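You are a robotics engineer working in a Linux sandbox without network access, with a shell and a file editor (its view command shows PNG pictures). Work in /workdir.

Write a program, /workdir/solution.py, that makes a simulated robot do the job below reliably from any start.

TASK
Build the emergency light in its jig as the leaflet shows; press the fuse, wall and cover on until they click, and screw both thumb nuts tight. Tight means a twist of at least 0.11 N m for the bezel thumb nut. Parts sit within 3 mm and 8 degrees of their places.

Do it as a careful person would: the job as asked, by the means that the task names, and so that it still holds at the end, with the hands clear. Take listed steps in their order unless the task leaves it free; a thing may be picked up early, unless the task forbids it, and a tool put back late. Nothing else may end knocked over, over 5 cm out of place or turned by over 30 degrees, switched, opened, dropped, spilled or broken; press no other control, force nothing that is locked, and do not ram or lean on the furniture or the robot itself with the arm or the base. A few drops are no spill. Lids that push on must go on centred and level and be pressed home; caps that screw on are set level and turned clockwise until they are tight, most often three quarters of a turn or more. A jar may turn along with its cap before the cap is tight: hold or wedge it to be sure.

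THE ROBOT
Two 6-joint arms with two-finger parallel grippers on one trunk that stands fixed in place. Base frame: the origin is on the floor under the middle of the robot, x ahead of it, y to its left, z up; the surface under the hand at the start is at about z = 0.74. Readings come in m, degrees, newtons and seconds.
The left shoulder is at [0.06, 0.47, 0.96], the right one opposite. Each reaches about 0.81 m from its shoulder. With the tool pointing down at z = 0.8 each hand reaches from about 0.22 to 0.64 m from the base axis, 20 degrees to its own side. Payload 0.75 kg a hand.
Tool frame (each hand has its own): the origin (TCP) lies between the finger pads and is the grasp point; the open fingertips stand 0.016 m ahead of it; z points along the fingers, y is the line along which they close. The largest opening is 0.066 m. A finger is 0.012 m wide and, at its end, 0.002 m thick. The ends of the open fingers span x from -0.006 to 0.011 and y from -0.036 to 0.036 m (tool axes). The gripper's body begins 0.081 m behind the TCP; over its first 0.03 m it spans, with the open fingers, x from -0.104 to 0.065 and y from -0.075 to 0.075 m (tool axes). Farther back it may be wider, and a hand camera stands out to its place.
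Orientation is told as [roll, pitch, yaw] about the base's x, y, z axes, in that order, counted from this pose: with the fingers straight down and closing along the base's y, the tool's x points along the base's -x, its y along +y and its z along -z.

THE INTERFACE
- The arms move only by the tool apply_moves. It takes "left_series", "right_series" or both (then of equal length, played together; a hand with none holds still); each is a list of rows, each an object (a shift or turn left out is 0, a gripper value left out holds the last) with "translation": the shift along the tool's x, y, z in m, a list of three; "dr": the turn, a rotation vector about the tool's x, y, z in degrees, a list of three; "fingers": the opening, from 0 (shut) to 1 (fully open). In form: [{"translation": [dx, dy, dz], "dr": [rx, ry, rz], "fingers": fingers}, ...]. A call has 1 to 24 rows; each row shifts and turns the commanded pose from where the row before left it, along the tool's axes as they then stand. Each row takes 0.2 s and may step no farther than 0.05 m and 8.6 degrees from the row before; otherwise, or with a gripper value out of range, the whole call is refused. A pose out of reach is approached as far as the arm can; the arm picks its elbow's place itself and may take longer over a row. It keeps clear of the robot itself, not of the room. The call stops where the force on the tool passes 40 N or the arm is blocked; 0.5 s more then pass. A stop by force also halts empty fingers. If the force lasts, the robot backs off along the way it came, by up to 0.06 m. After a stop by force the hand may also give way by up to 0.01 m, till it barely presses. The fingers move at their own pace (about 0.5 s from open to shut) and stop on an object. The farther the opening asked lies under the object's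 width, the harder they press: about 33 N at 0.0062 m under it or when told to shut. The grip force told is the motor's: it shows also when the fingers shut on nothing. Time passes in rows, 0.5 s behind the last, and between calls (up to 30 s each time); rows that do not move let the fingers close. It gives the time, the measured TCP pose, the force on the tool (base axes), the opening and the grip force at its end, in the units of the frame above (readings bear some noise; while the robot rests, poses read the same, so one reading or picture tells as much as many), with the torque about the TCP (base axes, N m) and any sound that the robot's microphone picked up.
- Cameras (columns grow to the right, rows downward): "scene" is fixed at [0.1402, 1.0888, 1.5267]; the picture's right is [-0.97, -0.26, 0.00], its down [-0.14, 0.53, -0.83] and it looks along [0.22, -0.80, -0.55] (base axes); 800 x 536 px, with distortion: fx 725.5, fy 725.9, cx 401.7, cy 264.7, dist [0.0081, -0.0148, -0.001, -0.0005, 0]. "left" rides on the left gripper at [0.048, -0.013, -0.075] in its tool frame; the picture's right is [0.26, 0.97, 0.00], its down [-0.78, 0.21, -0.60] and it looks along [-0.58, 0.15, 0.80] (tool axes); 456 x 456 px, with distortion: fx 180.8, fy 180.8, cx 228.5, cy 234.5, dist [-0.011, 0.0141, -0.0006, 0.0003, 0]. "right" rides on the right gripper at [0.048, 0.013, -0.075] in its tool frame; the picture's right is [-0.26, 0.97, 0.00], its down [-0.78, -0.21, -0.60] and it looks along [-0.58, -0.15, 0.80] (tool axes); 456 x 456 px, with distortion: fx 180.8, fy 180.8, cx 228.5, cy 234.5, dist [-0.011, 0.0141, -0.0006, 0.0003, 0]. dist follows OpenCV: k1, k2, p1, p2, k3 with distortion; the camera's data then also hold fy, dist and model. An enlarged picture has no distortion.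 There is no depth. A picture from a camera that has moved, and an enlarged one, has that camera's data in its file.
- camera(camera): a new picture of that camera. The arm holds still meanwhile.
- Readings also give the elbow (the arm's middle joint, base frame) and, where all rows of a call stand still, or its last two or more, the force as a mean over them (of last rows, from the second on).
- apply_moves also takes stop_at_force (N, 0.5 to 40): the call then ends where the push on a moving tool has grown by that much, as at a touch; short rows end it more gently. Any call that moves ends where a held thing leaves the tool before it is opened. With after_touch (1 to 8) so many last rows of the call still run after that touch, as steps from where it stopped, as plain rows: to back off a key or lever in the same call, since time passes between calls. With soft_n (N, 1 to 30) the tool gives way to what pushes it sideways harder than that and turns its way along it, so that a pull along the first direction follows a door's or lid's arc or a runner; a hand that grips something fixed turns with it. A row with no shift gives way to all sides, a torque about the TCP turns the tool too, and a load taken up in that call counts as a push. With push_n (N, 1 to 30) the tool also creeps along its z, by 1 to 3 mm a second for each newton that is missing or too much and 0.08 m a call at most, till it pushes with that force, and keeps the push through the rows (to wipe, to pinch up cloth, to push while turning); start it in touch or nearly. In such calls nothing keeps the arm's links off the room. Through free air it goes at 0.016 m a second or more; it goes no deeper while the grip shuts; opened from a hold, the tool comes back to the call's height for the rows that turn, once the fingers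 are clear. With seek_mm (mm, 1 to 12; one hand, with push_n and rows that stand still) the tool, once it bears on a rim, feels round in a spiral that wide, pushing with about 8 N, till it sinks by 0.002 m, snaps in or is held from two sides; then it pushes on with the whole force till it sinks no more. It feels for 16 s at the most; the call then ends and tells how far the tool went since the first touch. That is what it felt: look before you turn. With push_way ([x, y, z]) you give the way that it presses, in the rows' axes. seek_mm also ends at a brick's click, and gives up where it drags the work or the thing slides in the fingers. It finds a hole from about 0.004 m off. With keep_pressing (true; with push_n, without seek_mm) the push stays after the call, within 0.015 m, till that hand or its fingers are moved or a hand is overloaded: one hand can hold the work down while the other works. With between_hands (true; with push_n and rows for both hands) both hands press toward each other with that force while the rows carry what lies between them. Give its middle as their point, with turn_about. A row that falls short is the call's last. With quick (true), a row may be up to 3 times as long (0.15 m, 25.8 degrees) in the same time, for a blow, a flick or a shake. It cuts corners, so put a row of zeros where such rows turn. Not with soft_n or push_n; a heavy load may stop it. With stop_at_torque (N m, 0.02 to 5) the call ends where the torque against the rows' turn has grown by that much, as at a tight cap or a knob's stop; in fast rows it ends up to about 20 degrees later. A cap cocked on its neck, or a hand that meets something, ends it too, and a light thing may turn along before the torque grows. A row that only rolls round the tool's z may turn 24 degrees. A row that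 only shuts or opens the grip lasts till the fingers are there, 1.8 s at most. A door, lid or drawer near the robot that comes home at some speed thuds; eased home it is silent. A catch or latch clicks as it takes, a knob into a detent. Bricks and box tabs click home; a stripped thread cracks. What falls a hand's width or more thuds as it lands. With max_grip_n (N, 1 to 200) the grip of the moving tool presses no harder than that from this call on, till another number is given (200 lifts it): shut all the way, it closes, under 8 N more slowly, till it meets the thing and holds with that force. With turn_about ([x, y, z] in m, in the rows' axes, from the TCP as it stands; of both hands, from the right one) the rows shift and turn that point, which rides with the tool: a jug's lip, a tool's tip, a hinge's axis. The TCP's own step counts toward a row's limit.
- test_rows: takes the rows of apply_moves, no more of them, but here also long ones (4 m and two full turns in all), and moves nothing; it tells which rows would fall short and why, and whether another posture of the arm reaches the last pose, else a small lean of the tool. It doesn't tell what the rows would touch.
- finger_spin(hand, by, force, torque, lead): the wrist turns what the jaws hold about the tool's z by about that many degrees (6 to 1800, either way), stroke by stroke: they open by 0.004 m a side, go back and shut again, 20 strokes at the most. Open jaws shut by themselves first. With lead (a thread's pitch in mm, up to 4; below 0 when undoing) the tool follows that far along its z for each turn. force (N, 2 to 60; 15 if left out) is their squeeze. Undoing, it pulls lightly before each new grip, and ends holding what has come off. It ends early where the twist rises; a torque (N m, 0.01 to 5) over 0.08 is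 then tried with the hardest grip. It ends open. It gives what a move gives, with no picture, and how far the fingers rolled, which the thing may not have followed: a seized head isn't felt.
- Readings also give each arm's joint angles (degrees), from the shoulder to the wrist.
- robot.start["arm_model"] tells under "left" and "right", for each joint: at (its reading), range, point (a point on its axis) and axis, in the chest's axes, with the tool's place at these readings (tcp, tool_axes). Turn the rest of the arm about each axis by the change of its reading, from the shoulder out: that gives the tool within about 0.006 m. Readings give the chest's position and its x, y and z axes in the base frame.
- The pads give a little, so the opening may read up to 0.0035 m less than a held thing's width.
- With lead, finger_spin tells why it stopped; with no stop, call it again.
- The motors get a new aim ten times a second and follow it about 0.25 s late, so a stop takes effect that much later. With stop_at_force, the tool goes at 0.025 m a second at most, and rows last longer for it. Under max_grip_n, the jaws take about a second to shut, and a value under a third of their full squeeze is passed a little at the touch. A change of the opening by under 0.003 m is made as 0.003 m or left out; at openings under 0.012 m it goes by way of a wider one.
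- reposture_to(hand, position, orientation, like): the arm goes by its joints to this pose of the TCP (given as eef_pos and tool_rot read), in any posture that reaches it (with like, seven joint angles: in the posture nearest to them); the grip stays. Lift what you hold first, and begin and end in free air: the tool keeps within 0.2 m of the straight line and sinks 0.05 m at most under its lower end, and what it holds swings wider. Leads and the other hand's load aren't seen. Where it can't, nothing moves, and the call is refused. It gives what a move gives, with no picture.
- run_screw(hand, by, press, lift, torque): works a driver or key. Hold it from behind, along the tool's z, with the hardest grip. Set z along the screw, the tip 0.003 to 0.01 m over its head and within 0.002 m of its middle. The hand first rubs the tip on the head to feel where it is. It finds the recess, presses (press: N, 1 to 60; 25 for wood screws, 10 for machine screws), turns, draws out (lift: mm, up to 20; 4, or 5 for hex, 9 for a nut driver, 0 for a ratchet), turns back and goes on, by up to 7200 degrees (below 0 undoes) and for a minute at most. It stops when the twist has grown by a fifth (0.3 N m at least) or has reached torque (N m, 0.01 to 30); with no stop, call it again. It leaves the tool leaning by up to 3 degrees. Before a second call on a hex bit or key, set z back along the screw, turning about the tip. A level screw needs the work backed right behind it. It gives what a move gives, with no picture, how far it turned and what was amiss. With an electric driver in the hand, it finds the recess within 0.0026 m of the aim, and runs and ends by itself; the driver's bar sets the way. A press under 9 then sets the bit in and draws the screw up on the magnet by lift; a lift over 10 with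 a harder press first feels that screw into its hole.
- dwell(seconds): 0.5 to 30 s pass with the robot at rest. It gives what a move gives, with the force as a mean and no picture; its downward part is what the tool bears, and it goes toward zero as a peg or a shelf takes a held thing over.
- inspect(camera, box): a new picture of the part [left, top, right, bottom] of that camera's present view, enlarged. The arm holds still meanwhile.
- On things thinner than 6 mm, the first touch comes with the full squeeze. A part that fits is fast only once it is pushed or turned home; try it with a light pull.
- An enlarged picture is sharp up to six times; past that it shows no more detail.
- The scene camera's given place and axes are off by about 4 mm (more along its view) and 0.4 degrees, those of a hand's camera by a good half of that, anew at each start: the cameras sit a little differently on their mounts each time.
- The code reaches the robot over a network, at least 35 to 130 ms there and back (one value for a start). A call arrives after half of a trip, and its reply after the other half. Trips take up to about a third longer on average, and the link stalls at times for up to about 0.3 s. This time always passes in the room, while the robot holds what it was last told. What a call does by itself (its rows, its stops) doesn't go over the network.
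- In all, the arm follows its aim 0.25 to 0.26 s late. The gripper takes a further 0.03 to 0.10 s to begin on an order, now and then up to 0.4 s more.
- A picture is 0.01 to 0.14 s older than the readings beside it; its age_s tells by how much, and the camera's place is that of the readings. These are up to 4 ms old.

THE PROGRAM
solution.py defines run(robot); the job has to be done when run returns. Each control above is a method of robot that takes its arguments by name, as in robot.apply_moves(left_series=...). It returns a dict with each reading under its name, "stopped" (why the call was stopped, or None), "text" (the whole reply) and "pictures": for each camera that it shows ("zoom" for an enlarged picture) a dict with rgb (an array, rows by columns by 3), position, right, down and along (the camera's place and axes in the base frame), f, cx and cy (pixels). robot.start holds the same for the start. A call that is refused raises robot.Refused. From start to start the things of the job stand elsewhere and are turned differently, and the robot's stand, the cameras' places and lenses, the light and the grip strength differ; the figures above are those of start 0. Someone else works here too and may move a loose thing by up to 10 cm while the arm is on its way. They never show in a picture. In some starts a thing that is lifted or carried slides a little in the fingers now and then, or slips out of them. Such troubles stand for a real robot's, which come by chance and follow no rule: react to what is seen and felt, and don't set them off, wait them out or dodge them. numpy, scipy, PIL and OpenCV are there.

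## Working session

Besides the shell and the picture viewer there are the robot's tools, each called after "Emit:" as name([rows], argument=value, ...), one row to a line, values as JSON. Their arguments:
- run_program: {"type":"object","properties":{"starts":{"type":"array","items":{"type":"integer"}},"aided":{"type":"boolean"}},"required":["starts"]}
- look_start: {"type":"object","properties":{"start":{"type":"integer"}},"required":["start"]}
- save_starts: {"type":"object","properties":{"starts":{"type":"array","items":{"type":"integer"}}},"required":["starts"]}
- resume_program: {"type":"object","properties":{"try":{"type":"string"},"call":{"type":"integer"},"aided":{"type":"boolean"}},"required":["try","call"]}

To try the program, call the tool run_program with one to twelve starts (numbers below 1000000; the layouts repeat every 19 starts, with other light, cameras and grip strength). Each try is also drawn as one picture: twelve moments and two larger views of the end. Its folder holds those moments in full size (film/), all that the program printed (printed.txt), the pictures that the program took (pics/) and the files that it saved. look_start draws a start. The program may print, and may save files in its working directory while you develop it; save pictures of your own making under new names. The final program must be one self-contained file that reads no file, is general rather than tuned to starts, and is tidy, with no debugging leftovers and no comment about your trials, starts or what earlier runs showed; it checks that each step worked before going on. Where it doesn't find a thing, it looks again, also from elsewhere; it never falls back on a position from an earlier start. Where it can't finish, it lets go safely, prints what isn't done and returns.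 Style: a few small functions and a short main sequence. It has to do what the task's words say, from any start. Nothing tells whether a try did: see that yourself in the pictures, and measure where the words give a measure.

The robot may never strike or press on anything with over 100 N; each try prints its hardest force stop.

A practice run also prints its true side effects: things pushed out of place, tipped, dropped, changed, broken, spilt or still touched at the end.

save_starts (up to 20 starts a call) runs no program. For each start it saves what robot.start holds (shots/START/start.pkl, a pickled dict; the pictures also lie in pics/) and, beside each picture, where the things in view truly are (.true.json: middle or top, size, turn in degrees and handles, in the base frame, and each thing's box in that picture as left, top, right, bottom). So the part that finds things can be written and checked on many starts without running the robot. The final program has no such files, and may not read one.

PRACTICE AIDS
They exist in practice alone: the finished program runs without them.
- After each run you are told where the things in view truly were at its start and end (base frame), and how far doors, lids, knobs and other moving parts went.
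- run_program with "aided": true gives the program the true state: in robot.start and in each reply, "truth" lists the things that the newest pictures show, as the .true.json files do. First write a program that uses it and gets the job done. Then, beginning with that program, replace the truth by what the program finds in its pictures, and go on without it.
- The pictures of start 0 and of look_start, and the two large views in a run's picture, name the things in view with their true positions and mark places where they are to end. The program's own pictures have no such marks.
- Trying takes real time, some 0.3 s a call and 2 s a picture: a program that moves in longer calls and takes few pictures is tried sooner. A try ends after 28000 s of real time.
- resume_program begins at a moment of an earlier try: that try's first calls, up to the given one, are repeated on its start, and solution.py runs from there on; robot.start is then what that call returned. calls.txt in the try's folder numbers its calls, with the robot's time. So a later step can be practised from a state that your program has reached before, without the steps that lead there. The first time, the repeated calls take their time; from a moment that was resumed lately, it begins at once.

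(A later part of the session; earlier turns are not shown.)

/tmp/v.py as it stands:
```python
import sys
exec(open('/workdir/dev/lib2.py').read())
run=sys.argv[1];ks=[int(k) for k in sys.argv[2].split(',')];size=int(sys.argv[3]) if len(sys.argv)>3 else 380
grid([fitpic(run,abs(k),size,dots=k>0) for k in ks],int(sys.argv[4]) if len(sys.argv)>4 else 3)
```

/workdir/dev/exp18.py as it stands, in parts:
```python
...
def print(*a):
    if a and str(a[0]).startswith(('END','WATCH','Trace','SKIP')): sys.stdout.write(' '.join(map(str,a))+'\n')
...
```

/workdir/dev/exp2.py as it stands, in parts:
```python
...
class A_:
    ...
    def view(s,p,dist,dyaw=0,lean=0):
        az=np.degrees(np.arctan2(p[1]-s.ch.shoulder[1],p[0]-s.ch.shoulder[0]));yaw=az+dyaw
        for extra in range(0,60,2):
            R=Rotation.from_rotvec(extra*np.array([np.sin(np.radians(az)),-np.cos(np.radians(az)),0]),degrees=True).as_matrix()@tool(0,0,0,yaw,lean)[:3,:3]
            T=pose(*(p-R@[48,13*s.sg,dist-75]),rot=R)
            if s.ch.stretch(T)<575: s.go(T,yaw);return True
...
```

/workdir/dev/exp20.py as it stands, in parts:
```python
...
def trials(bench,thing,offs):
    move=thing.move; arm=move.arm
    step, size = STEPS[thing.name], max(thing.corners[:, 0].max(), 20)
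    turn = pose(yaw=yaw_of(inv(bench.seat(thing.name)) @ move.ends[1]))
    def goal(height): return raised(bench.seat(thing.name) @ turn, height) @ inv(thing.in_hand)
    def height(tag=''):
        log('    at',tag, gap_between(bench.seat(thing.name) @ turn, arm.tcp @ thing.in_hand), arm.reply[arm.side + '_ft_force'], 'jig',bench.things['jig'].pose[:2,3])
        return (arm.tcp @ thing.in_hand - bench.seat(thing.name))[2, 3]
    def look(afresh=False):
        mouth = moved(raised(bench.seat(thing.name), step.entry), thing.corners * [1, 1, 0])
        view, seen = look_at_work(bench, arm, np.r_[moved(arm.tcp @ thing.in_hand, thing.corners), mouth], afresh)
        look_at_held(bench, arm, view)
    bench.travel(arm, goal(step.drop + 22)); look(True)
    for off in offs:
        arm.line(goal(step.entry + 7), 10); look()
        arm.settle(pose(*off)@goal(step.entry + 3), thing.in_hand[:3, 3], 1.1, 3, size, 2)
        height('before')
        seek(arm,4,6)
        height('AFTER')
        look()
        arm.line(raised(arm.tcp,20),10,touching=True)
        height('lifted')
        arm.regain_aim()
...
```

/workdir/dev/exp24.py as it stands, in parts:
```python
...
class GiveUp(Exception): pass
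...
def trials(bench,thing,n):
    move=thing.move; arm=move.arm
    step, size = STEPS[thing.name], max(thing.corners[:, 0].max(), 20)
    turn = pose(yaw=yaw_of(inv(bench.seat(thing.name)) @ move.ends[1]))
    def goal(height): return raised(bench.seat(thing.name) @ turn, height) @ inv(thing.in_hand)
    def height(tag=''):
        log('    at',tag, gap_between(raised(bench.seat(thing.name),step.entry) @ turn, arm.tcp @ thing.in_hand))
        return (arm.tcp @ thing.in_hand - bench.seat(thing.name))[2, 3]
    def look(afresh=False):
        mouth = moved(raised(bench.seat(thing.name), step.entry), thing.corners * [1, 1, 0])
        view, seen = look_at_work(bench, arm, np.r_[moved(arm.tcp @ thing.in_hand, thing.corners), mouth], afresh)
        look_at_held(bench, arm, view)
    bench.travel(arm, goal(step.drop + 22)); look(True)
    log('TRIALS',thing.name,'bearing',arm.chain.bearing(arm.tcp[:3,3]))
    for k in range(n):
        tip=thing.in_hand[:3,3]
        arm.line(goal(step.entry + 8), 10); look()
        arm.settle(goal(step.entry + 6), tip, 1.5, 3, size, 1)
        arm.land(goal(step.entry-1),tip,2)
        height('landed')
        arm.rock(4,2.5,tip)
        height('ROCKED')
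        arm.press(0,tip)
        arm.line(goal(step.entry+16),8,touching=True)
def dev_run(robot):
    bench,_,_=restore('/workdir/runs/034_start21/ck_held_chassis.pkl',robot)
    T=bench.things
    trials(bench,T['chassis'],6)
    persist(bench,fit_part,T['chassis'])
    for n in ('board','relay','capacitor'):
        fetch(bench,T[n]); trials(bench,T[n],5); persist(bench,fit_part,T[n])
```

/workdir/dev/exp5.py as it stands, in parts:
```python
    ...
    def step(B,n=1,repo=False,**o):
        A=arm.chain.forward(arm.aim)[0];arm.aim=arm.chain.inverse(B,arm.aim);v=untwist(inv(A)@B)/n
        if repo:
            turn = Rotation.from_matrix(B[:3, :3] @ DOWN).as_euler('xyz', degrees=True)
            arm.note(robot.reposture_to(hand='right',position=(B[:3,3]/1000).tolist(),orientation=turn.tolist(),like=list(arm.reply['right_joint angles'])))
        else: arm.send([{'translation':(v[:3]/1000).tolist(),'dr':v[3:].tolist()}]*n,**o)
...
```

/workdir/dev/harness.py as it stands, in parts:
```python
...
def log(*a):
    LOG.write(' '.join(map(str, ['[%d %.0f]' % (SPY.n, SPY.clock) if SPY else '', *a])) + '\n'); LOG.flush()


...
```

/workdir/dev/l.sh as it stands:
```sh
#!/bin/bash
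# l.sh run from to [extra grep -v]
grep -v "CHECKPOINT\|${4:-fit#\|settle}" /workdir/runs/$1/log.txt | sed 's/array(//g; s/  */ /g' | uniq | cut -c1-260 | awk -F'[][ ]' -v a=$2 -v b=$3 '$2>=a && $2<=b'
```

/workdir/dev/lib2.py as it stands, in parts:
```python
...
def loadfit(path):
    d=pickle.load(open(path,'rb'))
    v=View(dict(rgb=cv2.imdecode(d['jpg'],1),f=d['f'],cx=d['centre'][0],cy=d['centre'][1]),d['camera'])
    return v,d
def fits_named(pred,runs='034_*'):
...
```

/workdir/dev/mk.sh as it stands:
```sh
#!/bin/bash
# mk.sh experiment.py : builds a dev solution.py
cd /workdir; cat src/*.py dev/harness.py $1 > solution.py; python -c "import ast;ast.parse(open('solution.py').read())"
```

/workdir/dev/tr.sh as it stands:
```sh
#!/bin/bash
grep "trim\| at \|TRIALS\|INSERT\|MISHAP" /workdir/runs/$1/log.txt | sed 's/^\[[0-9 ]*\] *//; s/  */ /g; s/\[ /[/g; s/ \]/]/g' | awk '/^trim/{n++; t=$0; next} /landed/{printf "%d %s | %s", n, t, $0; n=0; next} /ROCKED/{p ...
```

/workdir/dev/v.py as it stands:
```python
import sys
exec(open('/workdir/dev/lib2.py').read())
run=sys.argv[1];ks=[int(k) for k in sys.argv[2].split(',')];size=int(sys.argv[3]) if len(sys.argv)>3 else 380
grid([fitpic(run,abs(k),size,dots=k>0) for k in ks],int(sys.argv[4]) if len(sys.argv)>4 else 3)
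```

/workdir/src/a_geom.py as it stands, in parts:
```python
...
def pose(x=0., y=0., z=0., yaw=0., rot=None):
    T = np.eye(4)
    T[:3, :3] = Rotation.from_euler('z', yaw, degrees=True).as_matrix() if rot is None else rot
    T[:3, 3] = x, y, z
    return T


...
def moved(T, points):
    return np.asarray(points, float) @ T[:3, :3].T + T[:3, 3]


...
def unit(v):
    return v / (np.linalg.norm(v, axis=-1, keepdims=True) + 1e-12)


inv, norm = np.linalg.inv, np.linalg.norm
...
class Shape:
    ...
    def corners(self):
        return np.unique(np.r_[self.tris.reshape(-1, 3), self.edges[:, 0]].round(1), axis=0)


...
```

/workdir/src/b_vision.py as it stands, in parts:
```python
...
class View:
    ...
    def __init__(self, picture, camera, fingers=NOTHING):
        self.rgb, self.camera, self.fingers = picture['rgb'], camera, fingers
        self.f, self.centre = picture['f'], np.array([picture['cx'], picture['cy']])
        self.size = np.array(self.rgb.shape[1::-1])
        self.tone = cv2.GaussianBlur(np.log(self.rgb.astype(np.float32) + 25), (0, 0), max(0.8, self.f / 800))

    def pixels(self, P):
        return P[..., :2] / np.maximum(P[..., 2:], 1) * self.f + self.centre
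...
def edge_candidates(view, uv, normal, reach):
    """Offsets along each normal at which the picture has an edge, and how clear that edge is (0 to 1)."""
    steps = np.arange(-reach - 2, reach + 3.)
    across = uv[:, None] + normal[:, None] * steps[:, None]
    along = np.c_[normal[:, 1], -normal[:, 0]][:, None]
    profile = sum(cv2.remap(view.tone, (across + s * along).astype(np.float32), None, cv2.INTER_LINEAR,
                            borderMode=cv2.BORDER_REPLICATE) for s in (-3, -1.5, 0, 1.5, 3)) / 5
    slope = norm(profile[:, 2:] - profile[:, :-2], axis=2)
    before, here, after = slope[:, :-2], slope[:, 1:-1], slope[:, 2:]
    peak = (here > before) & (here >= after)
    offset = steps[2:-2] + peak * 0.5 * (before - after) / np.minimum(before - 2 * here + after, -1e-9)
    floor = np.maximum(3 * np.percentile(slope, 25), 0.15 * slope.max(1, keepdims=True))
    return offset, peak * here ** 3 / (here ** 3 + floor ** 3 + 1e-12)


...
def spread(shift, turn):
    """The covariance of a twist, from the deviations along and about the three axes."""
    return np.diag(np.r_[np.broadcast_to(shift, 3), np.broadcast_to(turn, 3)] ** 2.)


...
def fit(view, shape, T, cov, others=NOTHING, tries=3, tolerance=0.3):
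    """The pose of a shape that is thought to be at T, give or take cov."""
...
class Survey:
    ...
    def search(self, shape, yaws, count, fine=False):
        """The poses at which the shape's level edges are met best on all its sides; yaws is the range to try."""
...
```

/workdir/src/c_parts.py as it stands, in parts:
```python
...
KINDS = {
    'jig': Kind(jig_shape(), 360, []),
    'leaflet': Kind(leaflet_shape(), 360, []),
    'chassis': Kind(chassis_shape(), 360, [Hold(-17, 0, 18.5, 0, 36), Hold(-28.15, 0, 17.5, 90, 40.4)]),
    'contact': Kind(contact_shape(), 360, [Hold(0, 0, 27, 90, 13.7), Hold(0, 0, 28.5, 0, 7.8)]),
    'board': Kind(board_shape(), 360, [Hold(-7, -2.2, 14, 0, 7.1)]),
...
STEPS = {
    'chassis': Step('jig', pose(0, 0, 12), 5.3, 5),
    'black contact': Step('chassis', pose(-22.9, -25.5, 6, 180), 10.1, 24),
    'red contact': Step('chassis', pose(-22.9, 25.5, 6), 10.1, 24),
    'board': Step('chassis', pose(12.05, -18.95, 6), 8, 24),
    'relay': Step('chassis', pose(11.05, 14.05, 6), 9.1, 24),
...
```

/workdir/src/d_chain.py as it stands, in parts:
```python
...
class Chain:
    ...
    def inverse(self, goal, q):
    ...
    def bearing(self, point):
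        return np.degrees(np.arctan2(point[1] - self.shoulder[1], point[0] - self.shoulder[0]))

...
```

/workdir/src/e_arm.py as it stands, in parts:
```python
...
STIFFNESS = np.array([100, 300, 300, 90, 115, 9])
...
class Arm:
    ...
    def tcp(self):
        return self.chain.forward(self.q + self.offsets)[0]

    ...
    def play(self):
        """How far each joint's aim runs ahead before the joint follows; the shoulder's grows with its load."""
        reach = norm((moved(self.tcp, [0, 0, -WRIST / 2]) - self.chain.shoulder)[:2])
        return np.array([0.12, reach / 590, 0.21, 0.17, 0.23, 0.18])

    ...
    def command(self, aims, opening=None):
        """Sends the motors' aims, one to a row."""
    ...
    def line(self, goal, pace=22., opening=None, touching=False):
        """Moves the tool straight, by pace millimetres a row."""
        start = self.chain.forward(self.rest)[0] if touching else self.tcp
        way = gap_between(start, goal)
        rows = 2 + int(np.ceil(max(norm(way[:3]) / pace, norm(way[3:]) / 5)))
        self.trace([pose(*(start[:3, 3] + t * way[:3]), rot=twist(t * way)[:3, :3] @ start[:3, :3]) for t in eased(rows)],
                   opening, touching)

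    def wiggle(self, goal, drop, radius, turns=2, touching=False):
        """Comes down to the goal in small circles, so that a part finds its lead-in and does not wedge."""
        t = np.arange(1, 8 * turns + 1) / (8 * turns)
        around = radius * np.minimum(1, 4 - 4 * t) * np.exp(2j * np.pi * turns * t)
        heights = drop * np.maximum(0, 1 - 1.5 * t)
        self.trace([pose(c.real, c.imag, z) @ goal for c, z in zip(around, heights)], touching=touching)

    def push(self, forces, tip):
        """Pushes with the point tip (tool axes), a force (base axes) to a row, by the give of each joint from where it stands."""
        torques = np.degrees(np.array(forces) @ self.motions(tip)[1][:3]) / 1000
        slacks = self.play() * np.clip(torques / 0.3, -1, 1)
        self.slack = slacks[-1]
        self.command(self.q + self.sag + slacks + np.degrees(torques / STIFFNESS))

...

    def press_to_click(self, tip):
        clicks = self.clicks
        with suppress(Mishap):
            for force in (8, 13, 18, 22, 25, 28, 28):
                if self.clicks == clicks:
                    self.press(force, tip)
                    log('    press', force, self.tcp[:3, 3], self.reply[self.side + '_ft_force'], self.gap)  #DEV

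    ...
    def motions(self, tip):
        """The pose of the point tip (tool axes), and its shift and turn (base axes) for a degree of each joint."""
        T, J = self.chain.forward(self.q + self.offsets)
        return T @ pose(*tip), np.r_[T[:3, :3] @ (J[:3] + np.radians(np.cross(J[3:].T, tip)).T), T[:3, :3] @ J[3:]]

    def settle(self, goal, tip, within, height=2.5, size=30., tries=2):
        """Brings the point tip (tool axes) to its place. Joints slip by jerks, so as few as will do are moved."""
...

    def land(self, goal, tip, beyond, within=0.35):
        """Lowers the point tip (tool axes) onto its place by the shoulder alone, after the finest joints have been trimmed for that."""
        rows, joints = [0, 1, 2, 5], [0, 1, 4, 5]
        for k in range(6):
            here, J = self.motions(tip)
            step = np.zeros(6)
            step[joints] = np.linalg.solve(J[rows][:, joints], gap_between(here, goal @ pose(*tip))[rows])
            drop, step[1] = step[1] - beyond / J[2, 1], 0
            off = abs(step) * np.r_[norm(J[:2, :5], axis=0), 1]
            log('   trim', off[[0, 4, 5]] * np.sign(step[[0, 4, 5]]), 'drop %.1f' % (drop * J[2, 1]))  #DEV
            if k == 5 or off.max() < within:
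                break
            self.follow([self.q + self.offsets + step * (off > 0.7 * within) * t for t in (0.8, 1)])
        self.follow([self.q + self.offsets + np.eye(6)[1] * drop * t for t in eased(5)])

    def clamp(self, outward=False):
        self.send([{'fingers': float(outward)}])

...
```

```bash
cd /workdir; python - <<'EOF'
s=open('src/e_arm.py').read()
a=s.index("    def push(self"); b=s.index("    def press_to_click")
s=s[:a]+'''    def push(self, forces, tip, origin=None):
        """Pushes with the point tip (tool axes), a force (base axes) to a row, by the give of each joint from the origin on."""
        q = self.q if origin is None else self.chain.inverse(origin, self.q + self.offsets) - self.offsets
        torques = np.degrees(np.array(forces) @ self.motions(tip)[1][:3]) / 1000
        slacks = self.play() * np.clip(torques / 0.3, -1, 1)
        self.slack = slacks[-1]
        self.command(q + self.sag + slacks + np.degrees(torques / STIFFNESS))

    def press(self, force, tip):
        self.push([(0, 0, -force)] * 3, tip)

    def rock(self, origin, tip, force=3.5, radial=3.2, across=2.6):
        """Presses down with a sideways force that goes round and grows, so that a part finds its lead-in and slides down it."""
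        around = np.r_[0, np.linspace(0.3, 1, 19), 0.5, 0, 0] * np.exp(1j * np.arange(23) * np.pi / 4)
        forces = np.c_[radial * around.real, across * around.imag, np.full(23, -force)]
        self.push(moved(pose(yaw=self.chain.bearing(origin[:3, 3])), forces), tip, origin)

'''+s[b:]
a=s.index("    def land(self"); b=s.index("    def clamp(self")
s=s[:a]+s[b:]
open('src/e_arm.py','w').write(s)
s=open('dev/exp24.py').read()
a=s.index("        arm.settle(goal(step.entry + 6)"); b=s.index("        arm.press(0,tip)")
s=s[:a]+'''        arm.settle(goal(step.entry + 4), tip, 1.1, 3, size, 1)
        if k%2==0:
            inward=pose(*0.7 * unit((arm.chain.shoulder - arm.tcp[:3, 3])[:2]))
            arm.wiggle(inward @ goal(step.entry - 6), 8, 1.3)
            height('A landed')
        else:
            arm.line(goal(step.entry-1),3)
            height('B landed')
        arm.rock(goal(step.entry),tip)
        height('ROCKED')
'''+s[b:]
s=s.replace("trials(bench,T['chassis'],6)","trials(bench,T['chassis'],10)").replace("('board','relay','capacitor')","('relay','capacitor')").replace("T[n],5","T[n],10").replace("entry + 8","entry + 7")
open('dev/exp24.py','w').write(s)
EOF
dev/mk.sh dev/exp24.py
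```

```text
(no output)
```

Emit:
resume_program(try="034_start21", call=168)

```text
start 21: the program ran to its end; ended at 474 s after 106 calls; force stops 0; side effects: el relay is still touched; picture: runs/041_start21/film.png
truly, at the start (base frame, m): light chassis middle [0.296, 0.3, 0.759], turned -90.0 degrees; heat sink middle [0.286, 0.154, 0.754], turned -90.0 degrees; lamp lens middle [0.362, 0.154, 0.75], turned -90.0 degrees; reflector cup middle [0.44, 0.186, 0.756], turned -90.0 degrees; led module middle [0.592, 0.258, 0.748], turned -44.0 degrees; reflector cup middle [0.296, 0.049, 0.752], turned -41.0 degrees; led module middle [0.519, 0.201, 0.752], turned 152.0 degrees; lens bezel middle [0.498, -0.353, 0.75], turned 8.0 degrees; red battery contact middle [0.357, -0.196, 0.763], turned -90.0 degrees; black battery contact middle [0.289, -0.196, 0.763], turned -90.0 degrees; changeover relay middle [0.296, -0.253, 0.762], turned -90.0 degrees; charger board middle [0.36, -0.253, 0.757], turned -90.0 degrees; capacitor middle [0.296, -0.31, 0.757], turned -90.0 degrees; switch panel middle [0.44, -0.216, 0.761], turned -90.0 degrees; socket panel middle [0.437, -0.288, 0.761], turned -90.0 degrees; housing wall middle [0.404, 0.3, 0.772], turned -90.0 degrees
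truly, at the end (base frame, m): light chassis middle [0.424, -0.03, 0.769], turned -90.0 degrees; heat sink middle [0.286, 0.154, 0.754], turned -90.0 degrees; lamp lens middle [0.362, 0.154, 0.75], turned -90.0 degrees; reflector cup middle [0.44, 0.186, 0.756], turned -90.0 degrees; led module middle [0.592, 0.258, 0.748], turned -44.0 degrees; reflector cup middle [0.296, 0.049, 0.752], turned -41.0 degrees; led module middle [0.519, 0.201, 0.752], turned 152.0 degrees; lens bezel middle [0.498, -0.353, 0.75], turned 8.0 degrees; red battery contact middle [0.358, -0.196, 0.763], turned -90.0 degrees; black battery contact middle [0.29, -0.196, 0.763], turned -90.0 degrees; changeover relay middle [0.327, -0.222, 0.762], turned -84.0 degrees; charger board middle [0.36, -0.253, 0.757], turned -90.0 degrees; capacitor middle [0.296, -0.31, 0.757], turned -90.0 degrees; switch panel middle [0.44, -0.216, 0.761], turned -90.0 degrees; socket panel middle [0.437, -0.288, 0.761], turned -90.0 degrees; housing wall middle [0.404, 0.3, 0.772], turned -90.0 degrees
Trace , move)
  File "solution.py", line 1385, in pick
    reach_for(bench, thing, move)
    ~~~~~~~~~^^^^^^^^^^^^^^^^^^^^
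  File "solution.py", line 1380, in reach_for
    raise Mishap(f'the fingers do not get down beside the {thing.name}')
<run_path>.Mishap: the fingers do not get down beside the relay

END calls 274 clock 474.0 real 162 cpu 18
```

```bash
cd /workdir; dev/tr.sh 041_start21 | grep -v '^\['
```

```text
TRIALS chassis bearing -53.09892906680667
0  | A landed [0.63 -0.82 -1.06 -0.26 -0.06 -0.49] | ROCKED [-0.48 -0.07 -5.13 -0.05 0.32 -0.37]
0  | B landed [0.14 -0.35 -0.21 -0.09 0.21 0.41] | ROCKED [-0.36 0.35 -3.9 0.22 0.31 -0.1]
0  | A landed [0.54 -0.79 -0.92 -0.33 -0.24 -0.31] | ROCKED [-0.36 0.11 -4.41 -0.02 0.14 -0.17]
0  | B landed [0.3 0.1 1.16 0.01 -0.17 -0.09] | ROCKED [-0.37 0.08 -4.97 0.12 0.03 -0.23]
0  | A landed [-0.19 -0.38 -2.32 -0.17 0.08 -0.15] | ROCKED [-0.63 -0.02 -4.43 0.23 0.27 -0.27]
0  | B landed [-0.45 0.71 0.79 0.07 -0.13 -0.32] | ROCKED [-0.66 0.01 -3.81 0.07 -0.13 -0.32]
0  | A landed [0.72 -0.6 -0.52 -0.42 -0.3 -0.3] | ROCKED [-0.35 -0.05 -4.62 -0.02 -0.21 -0.31]
0  | B landed [-0.2 0.45 -1.46 0.05 0.1 -0.12] | ROCKED [-0.56 0.28 -4.81 0.25 -0. -0.21]
0  | A landed [0.41 -0.97 -1.81 -0.14 -0.41 -0.28] | ROCKED [-0.24 -0.21 -4.93 0.27 -0.02 -0.32]
0  | B landed [-0.93 1.39 0.05 0.13 -0.08 0.29] | ROCKED [0.27 1.48 -1.93 0.44 0.01 0.09]
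INSERT chassis 1.725481705496918 attempt 1
```

```bash
cd /workdir; dev/l.sh 041_start21 245 275 "settle" | grep -A14 "PLAN relay" | cut -c1-200; K=$(grep "fit#.* relay" runs/041_start21/log.txt | head -3 | sed 's/.*fit#\([0-9]*\) .*/\1/' | tr '\n' ',' | sed 's/,$//'); export OMP_NUM_THREADS=1; python dev/v.py 041_start21 $K 400 3
```

```text
[256 444] PLAN relay right cost 1.5 direct 1.5 lean 5 grasp [ 0. 0. 12.44] 180 to [437.64 -40.36 759.89] -90 stretch [311, 562] room [[8, 8], [4, 8]]
[259 457] fit#30 relay m=0.43 n=242 d=[ -4.6 -10.05 -0.19 0.04 -0. 6.47]
[261 459] fit#31 relay m=0.41 n=362 d=[ 0.29 0.06 -0.08 -0.01 0.01 0.19]
[262 460] down 45.2 [ 5.24 3.53 10.85 1.15 -1.31 -0.24]
[264 462] fit#32 relay m=0.43 n=338 d=[-0.62 -0.29 0.02 -0.05 0.05 0.2 ]
[266 465] down 45.2 [ 5.49 4.45 11.02 1.54 -1.08 -0.02]
[268 466] fit#33 relay m=0.44 n=314 d=[-0.67 2.85 -0.18 -0. 0.08 -0.01]
[270 470] down 45.2 [ 4.36 4.81 11.2 1.48 -1.21 -0.13]
[272 471] fit#34 relay m=0.43 n=297 d=[-0.85 2.25 0.23 -0.02 0.05 -0. ]
[274 474] down 45.2 [ 5.45 6.21 10.72 1.63 -1.31 -0.25]
```

View /tmp/a.png

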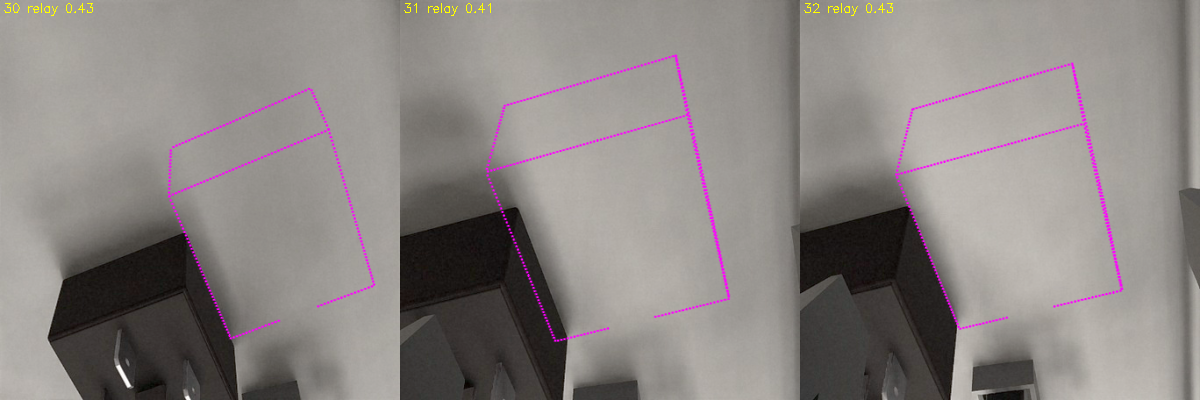

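```bash
cd /workdir; export OMP_NUM_THREADS=1 OPENBLAS_NUM_THREADS=1; python - <<'EOF'
s=open('src/b_vision.py').read()
s=s.replace("""(0, 0), max(0.8, self.f / 800))
""","""(0, 0), max(0.8, self.f / 800))
        self.noise = np.median(norm(self.tone[::3, 2::3] - self.tone[::3, :-2:3], axis=2))
""")
s=s.replace("floor = np.maximum(3 * np.percentile(slope, 25), 0.15 * slope.max(1, keepdims=True))","floor = np.maximum(max(3 * np.percentile(slope, 25), NF * view.noise), 0.15 * slope.max(1, keepdims=True))")
open('src/b_vision.py','w').write(s)
EOF
cat > dev/an19.py <<'EOF'
exec(open('/workdir/dev/lib2.py').read())
import collections
rng=np.random.default_rng(0)
F=fits_named(lambda name,m,n: name in STEPS and m>0.4 and n>96 and name not in('cover','chassis','wall'))
by=collections.defaultdict(list)
for f in F:
    if f[0].endswith('23') and f[2]=='relay': by['FALSE relay'].append(f)
    elif f[4]<650 or 'nut' in f[2]: by[f[2].split()[-1]].append(f)
by['FALSE relay']=by['FALSE relay'][:6]+fits_named(lambda name,m,n:name=='relay','041_*')
for kind,L in by.items():
    L=[L[i] for i in rng.permutation(len(L))[:11]]
    R=[]
    for run,k,name,m,n,p in L:
        v,d=loadfit(p); s=KINDS[name.split()[-1]].shape; T=d['pose']
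        a=rng.uniform(0,6.28); r=max(s.corners()[:,1].max()+6,16)
        row=[]
        for NF in (0,2.5,4):
            globals()['NF']=NF
            row+=[fit(v,s,T,spread([1,1,.4],[.2,.2,1])).match, fit(v,s,pose(r*np.cos(a),r*np.sin(a))@T,spread([3,3,.4],[.2,.2,3])).match]
        R.append(row)
    R=np.array(R)
    print(kind.ljust(12),' | '.join('true min %.2f med %.2f false med %.2f max %.2f'%(R[:,i].min(),np.median(R[:,i]),np.median(R[:,i+1]),R[:,i+1].max()) +(' truemax %.2f'%R[:,i].max() if 'FALSE' in kind else '') for i in (0,2,4)),flush=True)
EOF
timeout 550 python dev/an19.py
```

```text
contact      true min 0.69 med 0.81 false med 0.54 max 0.85 | true min 0.69 med 0.81 false med 0.49 max 0.85 | true min 0.67 med 0.81 false med 0.43 max 0.85
board        true min 0.76 med 0.79 false med 0.46 max 0.61 | true min 0.76 med 0.79 false med 0.37 max 0.61 | true min 0.76 med 0.79 false med 0.31 max 0.61
relay        true min 0.86 med 0.92 false med 0.56 max 0.71 | true min 0.86 med 0.92 false med 0.47 max 0.67 | true min 0.86 med 0.92 false med 0.47 max 0.66
fuse         true min 0.80 med 0.86 false med 0.57 max 0.73 | true min 0.80 med 0.86 false med 0.56 max 0.73 | true min 0.80 med 0.86 false med 0.56 max 0.73
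capacitor    true min 0.79 med 0.87 false med 0.49 max 0.88 | true min 0.79 med 0.87 false med 0.49 max 0.88 | true min 0.79 med 0.87 false med 0.50 max 0.88
socket       true min 0.64 med 0.78 false med 0.48 max 0.75 | true min 0.64 med 0.78 false med 0.48 max 0.75 | true min 0.64 med 0.78 false med 0.48 max 0.75
switch       true min 0.71 med 0.76 false med 0.51 max 0.67 | true min 0.71 med 0.76 false med 0.50 max 0.67 | true min 0.71 med 0.76 false med 0.47 max 0.67
sink         true min 0.76 med 0.80 false med 0.33 max 0.41 | true min 0.76 med 0.80 false med 0.27 max 0.34 | true min 0.75 med 0.80 false med 0.21 max 0.31
led          true min 0.74 med 0.83 false med 0.45 max 0.87 | true min 0.74 med 0.83 false med 0.39 max 0.87 | true min 0.73 med 0.83 false med 0.29 max 0.87
cup          true min 0.83 med 0.92 false med 0.39 max 0.51 | true min 0.83 med 0.92 false med 0.32 max 0.50 | true min 0.83 med 0.91 false med 0.26 max 0.45
lens         true min 0.47 med 0.66 false med 0.41 max 0.50 | true min 0.46 med 0.65 false med 0.29 max 0.43 | true min 0.40 med 0.59 false med 0.25 max 0.40
bezel        true min 0.67 med 0.83 false med 0.35 max 0.39 | true min 0.67 med 0.83 false med 0.30 max 0.35 | true min 0.67 med 0.82 false med 0.26 max 0.31
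nut          true min 0.44 med 0.89 false med 0.50 max 0.93 | true min 0.39 med 0.89 false med 0.38 max 0.93 | true min 0.34 med 0.87 false med 0.32 max 0.92
FALSE relay  true min 0.44 med 0.48 false med 0.50 max 0.88 truemax 0.57 | true min 0.21 med 0.27 false med 0.33 max 0.88 truemax 0.44 | true min 0.16 med 0.20 false med 0.25 max 0.88 truemax 0.38
```

```bash
cd /workdir; grep -h -B4 "does not sit" runs/034_start{21,24,32,34,35}/log.txt | grep -v "fit#.* work\|^--\|MISHAP\|RESULT" | sed 's/array(//g; s/  */ /g; s/, / /g' | cut -c1-250
```

```text
[581 964] fit#247 seated left cup m=0.94 n=494 d=[-2.18 -0.21 2.99 -0.4 -7.93 0.75]
[581 964] seated [(0.34 [ 0.06 -0.02 0.19 -0.03 0.36 0.02])) (0.45 [-1.29 -0.4  4.49 2.43 -0.2  0.14])) (0.94 [-2.18 -0.21 2.99 -0.4  -7.93 0.75]))]
[581 964] truth ([424. -6. 858.]) 'yaw' -39.0 'tilt' 8 [0.842 0.873]) ([424. -30. 767.]) 'yaw' -90.0 'tilt' 0 [0.752 0.782])
[727 1187] fit#303 seated right nut m=0.90 n=350 d=[-0.11 0.31 3.95 0.38 -0.31 0.16]
[727 1187] seated [(0.42 [-0.47 0.45 0.75 0.06 0.08 -0.01])) (0.9 [-0.07 0.11 4.17 0.07 -0.21 -0.02])) (0.9 [-0.11 0.31 3.95 0.38 -0.31 0.16]))]
[727 1187] truth None ([424. -30. 767.]) 'yaw' -90.0 'tilt' 0 [0.752 0.782])
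[608 943] fit#242 seated lens m=0.71 n=464 d=[ 3.01 -2.56 3.03 -0.25 0.36 -0.78]
[608 943] seated [(0.47 [ 0.98 -0.52 -1.36 -0.64 0.75 -0.84])) (0.62 [ 1.11 0.08 -3.19 0.39 1.94 -0.3 ])) (0.71 [ 3.01 -2.56 3.03 -0.25 0.36 -0.78]))]
[608 943] truth ([471. 17. 873.]) 'yaw' 89.0 'tilt' 0 [0.866 0.879]) ([474. 20. 767.]) 'yaw' -90.0 'tilt' 0 [0.752 0.782])
[646 1077] fit#276 seated right led m=0.86 n=421 d=[-3.61 -5.4 -0.21 -0.3 -0.27 0.76]
[646 1077] seated [(0.37 [-0.05 0.02 -0.1  0.07 0.06 0.01])) (0.68 [ 0.11 -1.26 -3.48 2.29 -1.13 -0.13])) (0.86 [-3.61 -5.4  -0.21 -0.3  -0.27 0.76]))]
[646 1077] truth ([467. -93. 854.]) 'yaw' -109.0 'tilt' 0 [0.846 0.862]) ([474. -80. 767.]) 'yaw' -90.0 'tilt' 0 [0.752 0.782])
[707 1184] fit#245 seated lens m=0.64 n=477 d=[-1.55 3.43 1.76 4.1 0.78 -0.91]
[707 1184] seated [(0.46 [ 0.08 0.83 0.29 -0.  0.83 -0.28])) (0.5 [-0.37 -0.46 5.68 2.13 0.19 -0.64])) (0.64 [-1.55 3.43 1.76 4.1  0.78 -0.91]))]
[707 1184] truth ([ 526. -130. 871.]) 'yaw' -92.0 'tilt' 4 [0.863 0.88]) ([ 524. -130. 767.]) 'yaw' -90.0 'tilt' 0 [0.752 0.782])
[474 775] fit#194 seated left led m=0.77 n=425 d=[-3.88 -0.96 0.39 1.15 -2.17 0.37]
[474 775] seated [(0.4 [-0.16 -0.09 -0.5  -0.48 0.24 0.02])) (0.69 [-1.1  -0.06 -1.74 1.72 -3.48 -0.04])) (0.77 [-3.88 -0.96 0.39 1.15 -2.17 0.37]))]
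[474 775] truth ([ 422. -102. 854.]) 'yaw' -46.0 'tilt' 0 [0.846 0.862]) ([ 424. -130. 767.]) 'yaw' -90.0 'tilt' 0 [0.752 0.782])
[671 1082] fit#265 seated left nut m=0.82 n=374 d=[-0.08 -0.98 3.78 0.17 0.05 1.06]
[671 1082] seated [(0.73 [-0.49 -0.05 1.37 0.25 -0.39 0.01])) (0.81 [-0.04 -0.67 3.49 0.75 -0.29 -0.03])) (0.82 [-0.08 -0.98 3.78 0.17 0.05 1.06]))]
[671 1082] truth None ([ 424. -130. 767.]) 'yaw' -90.0 'tilt' 0 [0.752 0.782])
[744 1198] fit#300 seated left nut m=0.48 n=344 d=[ 5.24 -5.45 2.57 4.7 -1.7 -1.78]
[744 1198] seated [(0.39 [-0.31 -0.36 -0.06 0.24 -0.45 0.01])) (0.37 [ 0.29 0.05 -3.43 0.25 0.73 -0.1 ])) (0.48 [ 5.24 -5.45 2.57 4.7  -1.7  -1.78]))]
[744 1198] truth None ([ 424. -130. 767.]) 'yaw' -90.0 'tilt' 0 [0.752 0.782])
```

```bash
cd /workdir; python - <<'EOF'
import glob,re,collections,numpy as np
R=collections.defaultdict(list)
for f in glob.glob('runs/034_*/log.txt'):
    for l in open(f):
        m=re.search(r'RESULT (.*?) \[(.*)\]',l)
        if m: R[m.group(1).split()[-1]].append([float(v) for v in m.group(2).split()])
np.set_printoptions(precision=1,suppress=True,linewidth=200)
for k,v in R.items():
    v=np.array(v); print(k.ljust(9),len(v),'mean',v.mean(0),'absmax',abs(v).max(0))
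EOF
```

```text
chassis   12 mean [ 0.2  0.  -0.4 -0.2 -0.1 -0.1] absmax [0.3 0.2 0.7 0.5 0.2 0.2]
contact   24 mean [ 0.  -0.  -0.2  0.  -0.  -0.1] absmax [0.2 0.3 0.3 0.4 0.4 0.4]
board     12 mean [-0.1 -0.4  0.4  0.4 -0.1 -0.1] absmax [0.3 0.7 1.1 2.5 0.5 0.4]
relay     11 mean [-0.1  0.2 -0.2  0.1 -1.4 -0.2] absmax [0.9 0.5 0.5 0.4 2.8 0.7]
fuse      12 mean [-0.1 -0.1  0.1  0.1 -0.3 -0.1] absmax [0.5 0.4 0.3 1.4 0.9 0.8]
capacitor 12 mean [-0.   0.   0.2  0.1  0.2  0. ] absmax [0.2 0.3 0.4 0.4 0.3 0. ]
wall      12 mean [-0.1 -0.   0.2 -0.   0.2  0.1] absmax [0.3 0.2 0.5 0.3 0.4 0.5]
socket    12 mean [ 0.1  0.  -0.1  0.1  0.1 -0. ] absmax [0.2 0.3 0.3 0.4 0.3 0.2]
switch    12 mean [-0.1  0.1  0.   0.1 -0.2 -0.1] absmax [0.2 0.4 0.2 0.6 0.3 0.7]
cover     8 mean [-0.1 -0.2 -0.1  0.3  0.1 -0.2] absmax [0.3 0.5 0.9 1.2 0.6 0.6]
sink      8 mean [-0.2  0.3 -0.2 -0.2  0.1 -0.1] absmax [1.4 0.8 0.9 0.5 0.3 0.3]
led       18 mean [-0.5 -0.5 -0.4 -0.  -0.1  0.1] absmax [3.9 5.4 0.7 1.1 2.2 0.8]
cup       17 mean [-0.1  0.3  0.5  0.1 -0.5  0. ] absmax [2.2 1.  3.  0.4 7.9 0.8]
lens      10 mean [-0.3  0.4  0.7  0.2  0.1 -0.2] absmax [3.  3.4 3.  4.1 0.8 0.9]
bezel     8 mean [-1.   0.6  0.8 -0.4 -0.1  0.1] absmax [1.8 1.5 1.2 0.9 0.6 0.5]
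nut       22 mean [ 0.  -0.3  1.9  0.2 -0.2 -0. ] absmax [5.2 5.5 5.6 4.7 1.7 1.8]
```

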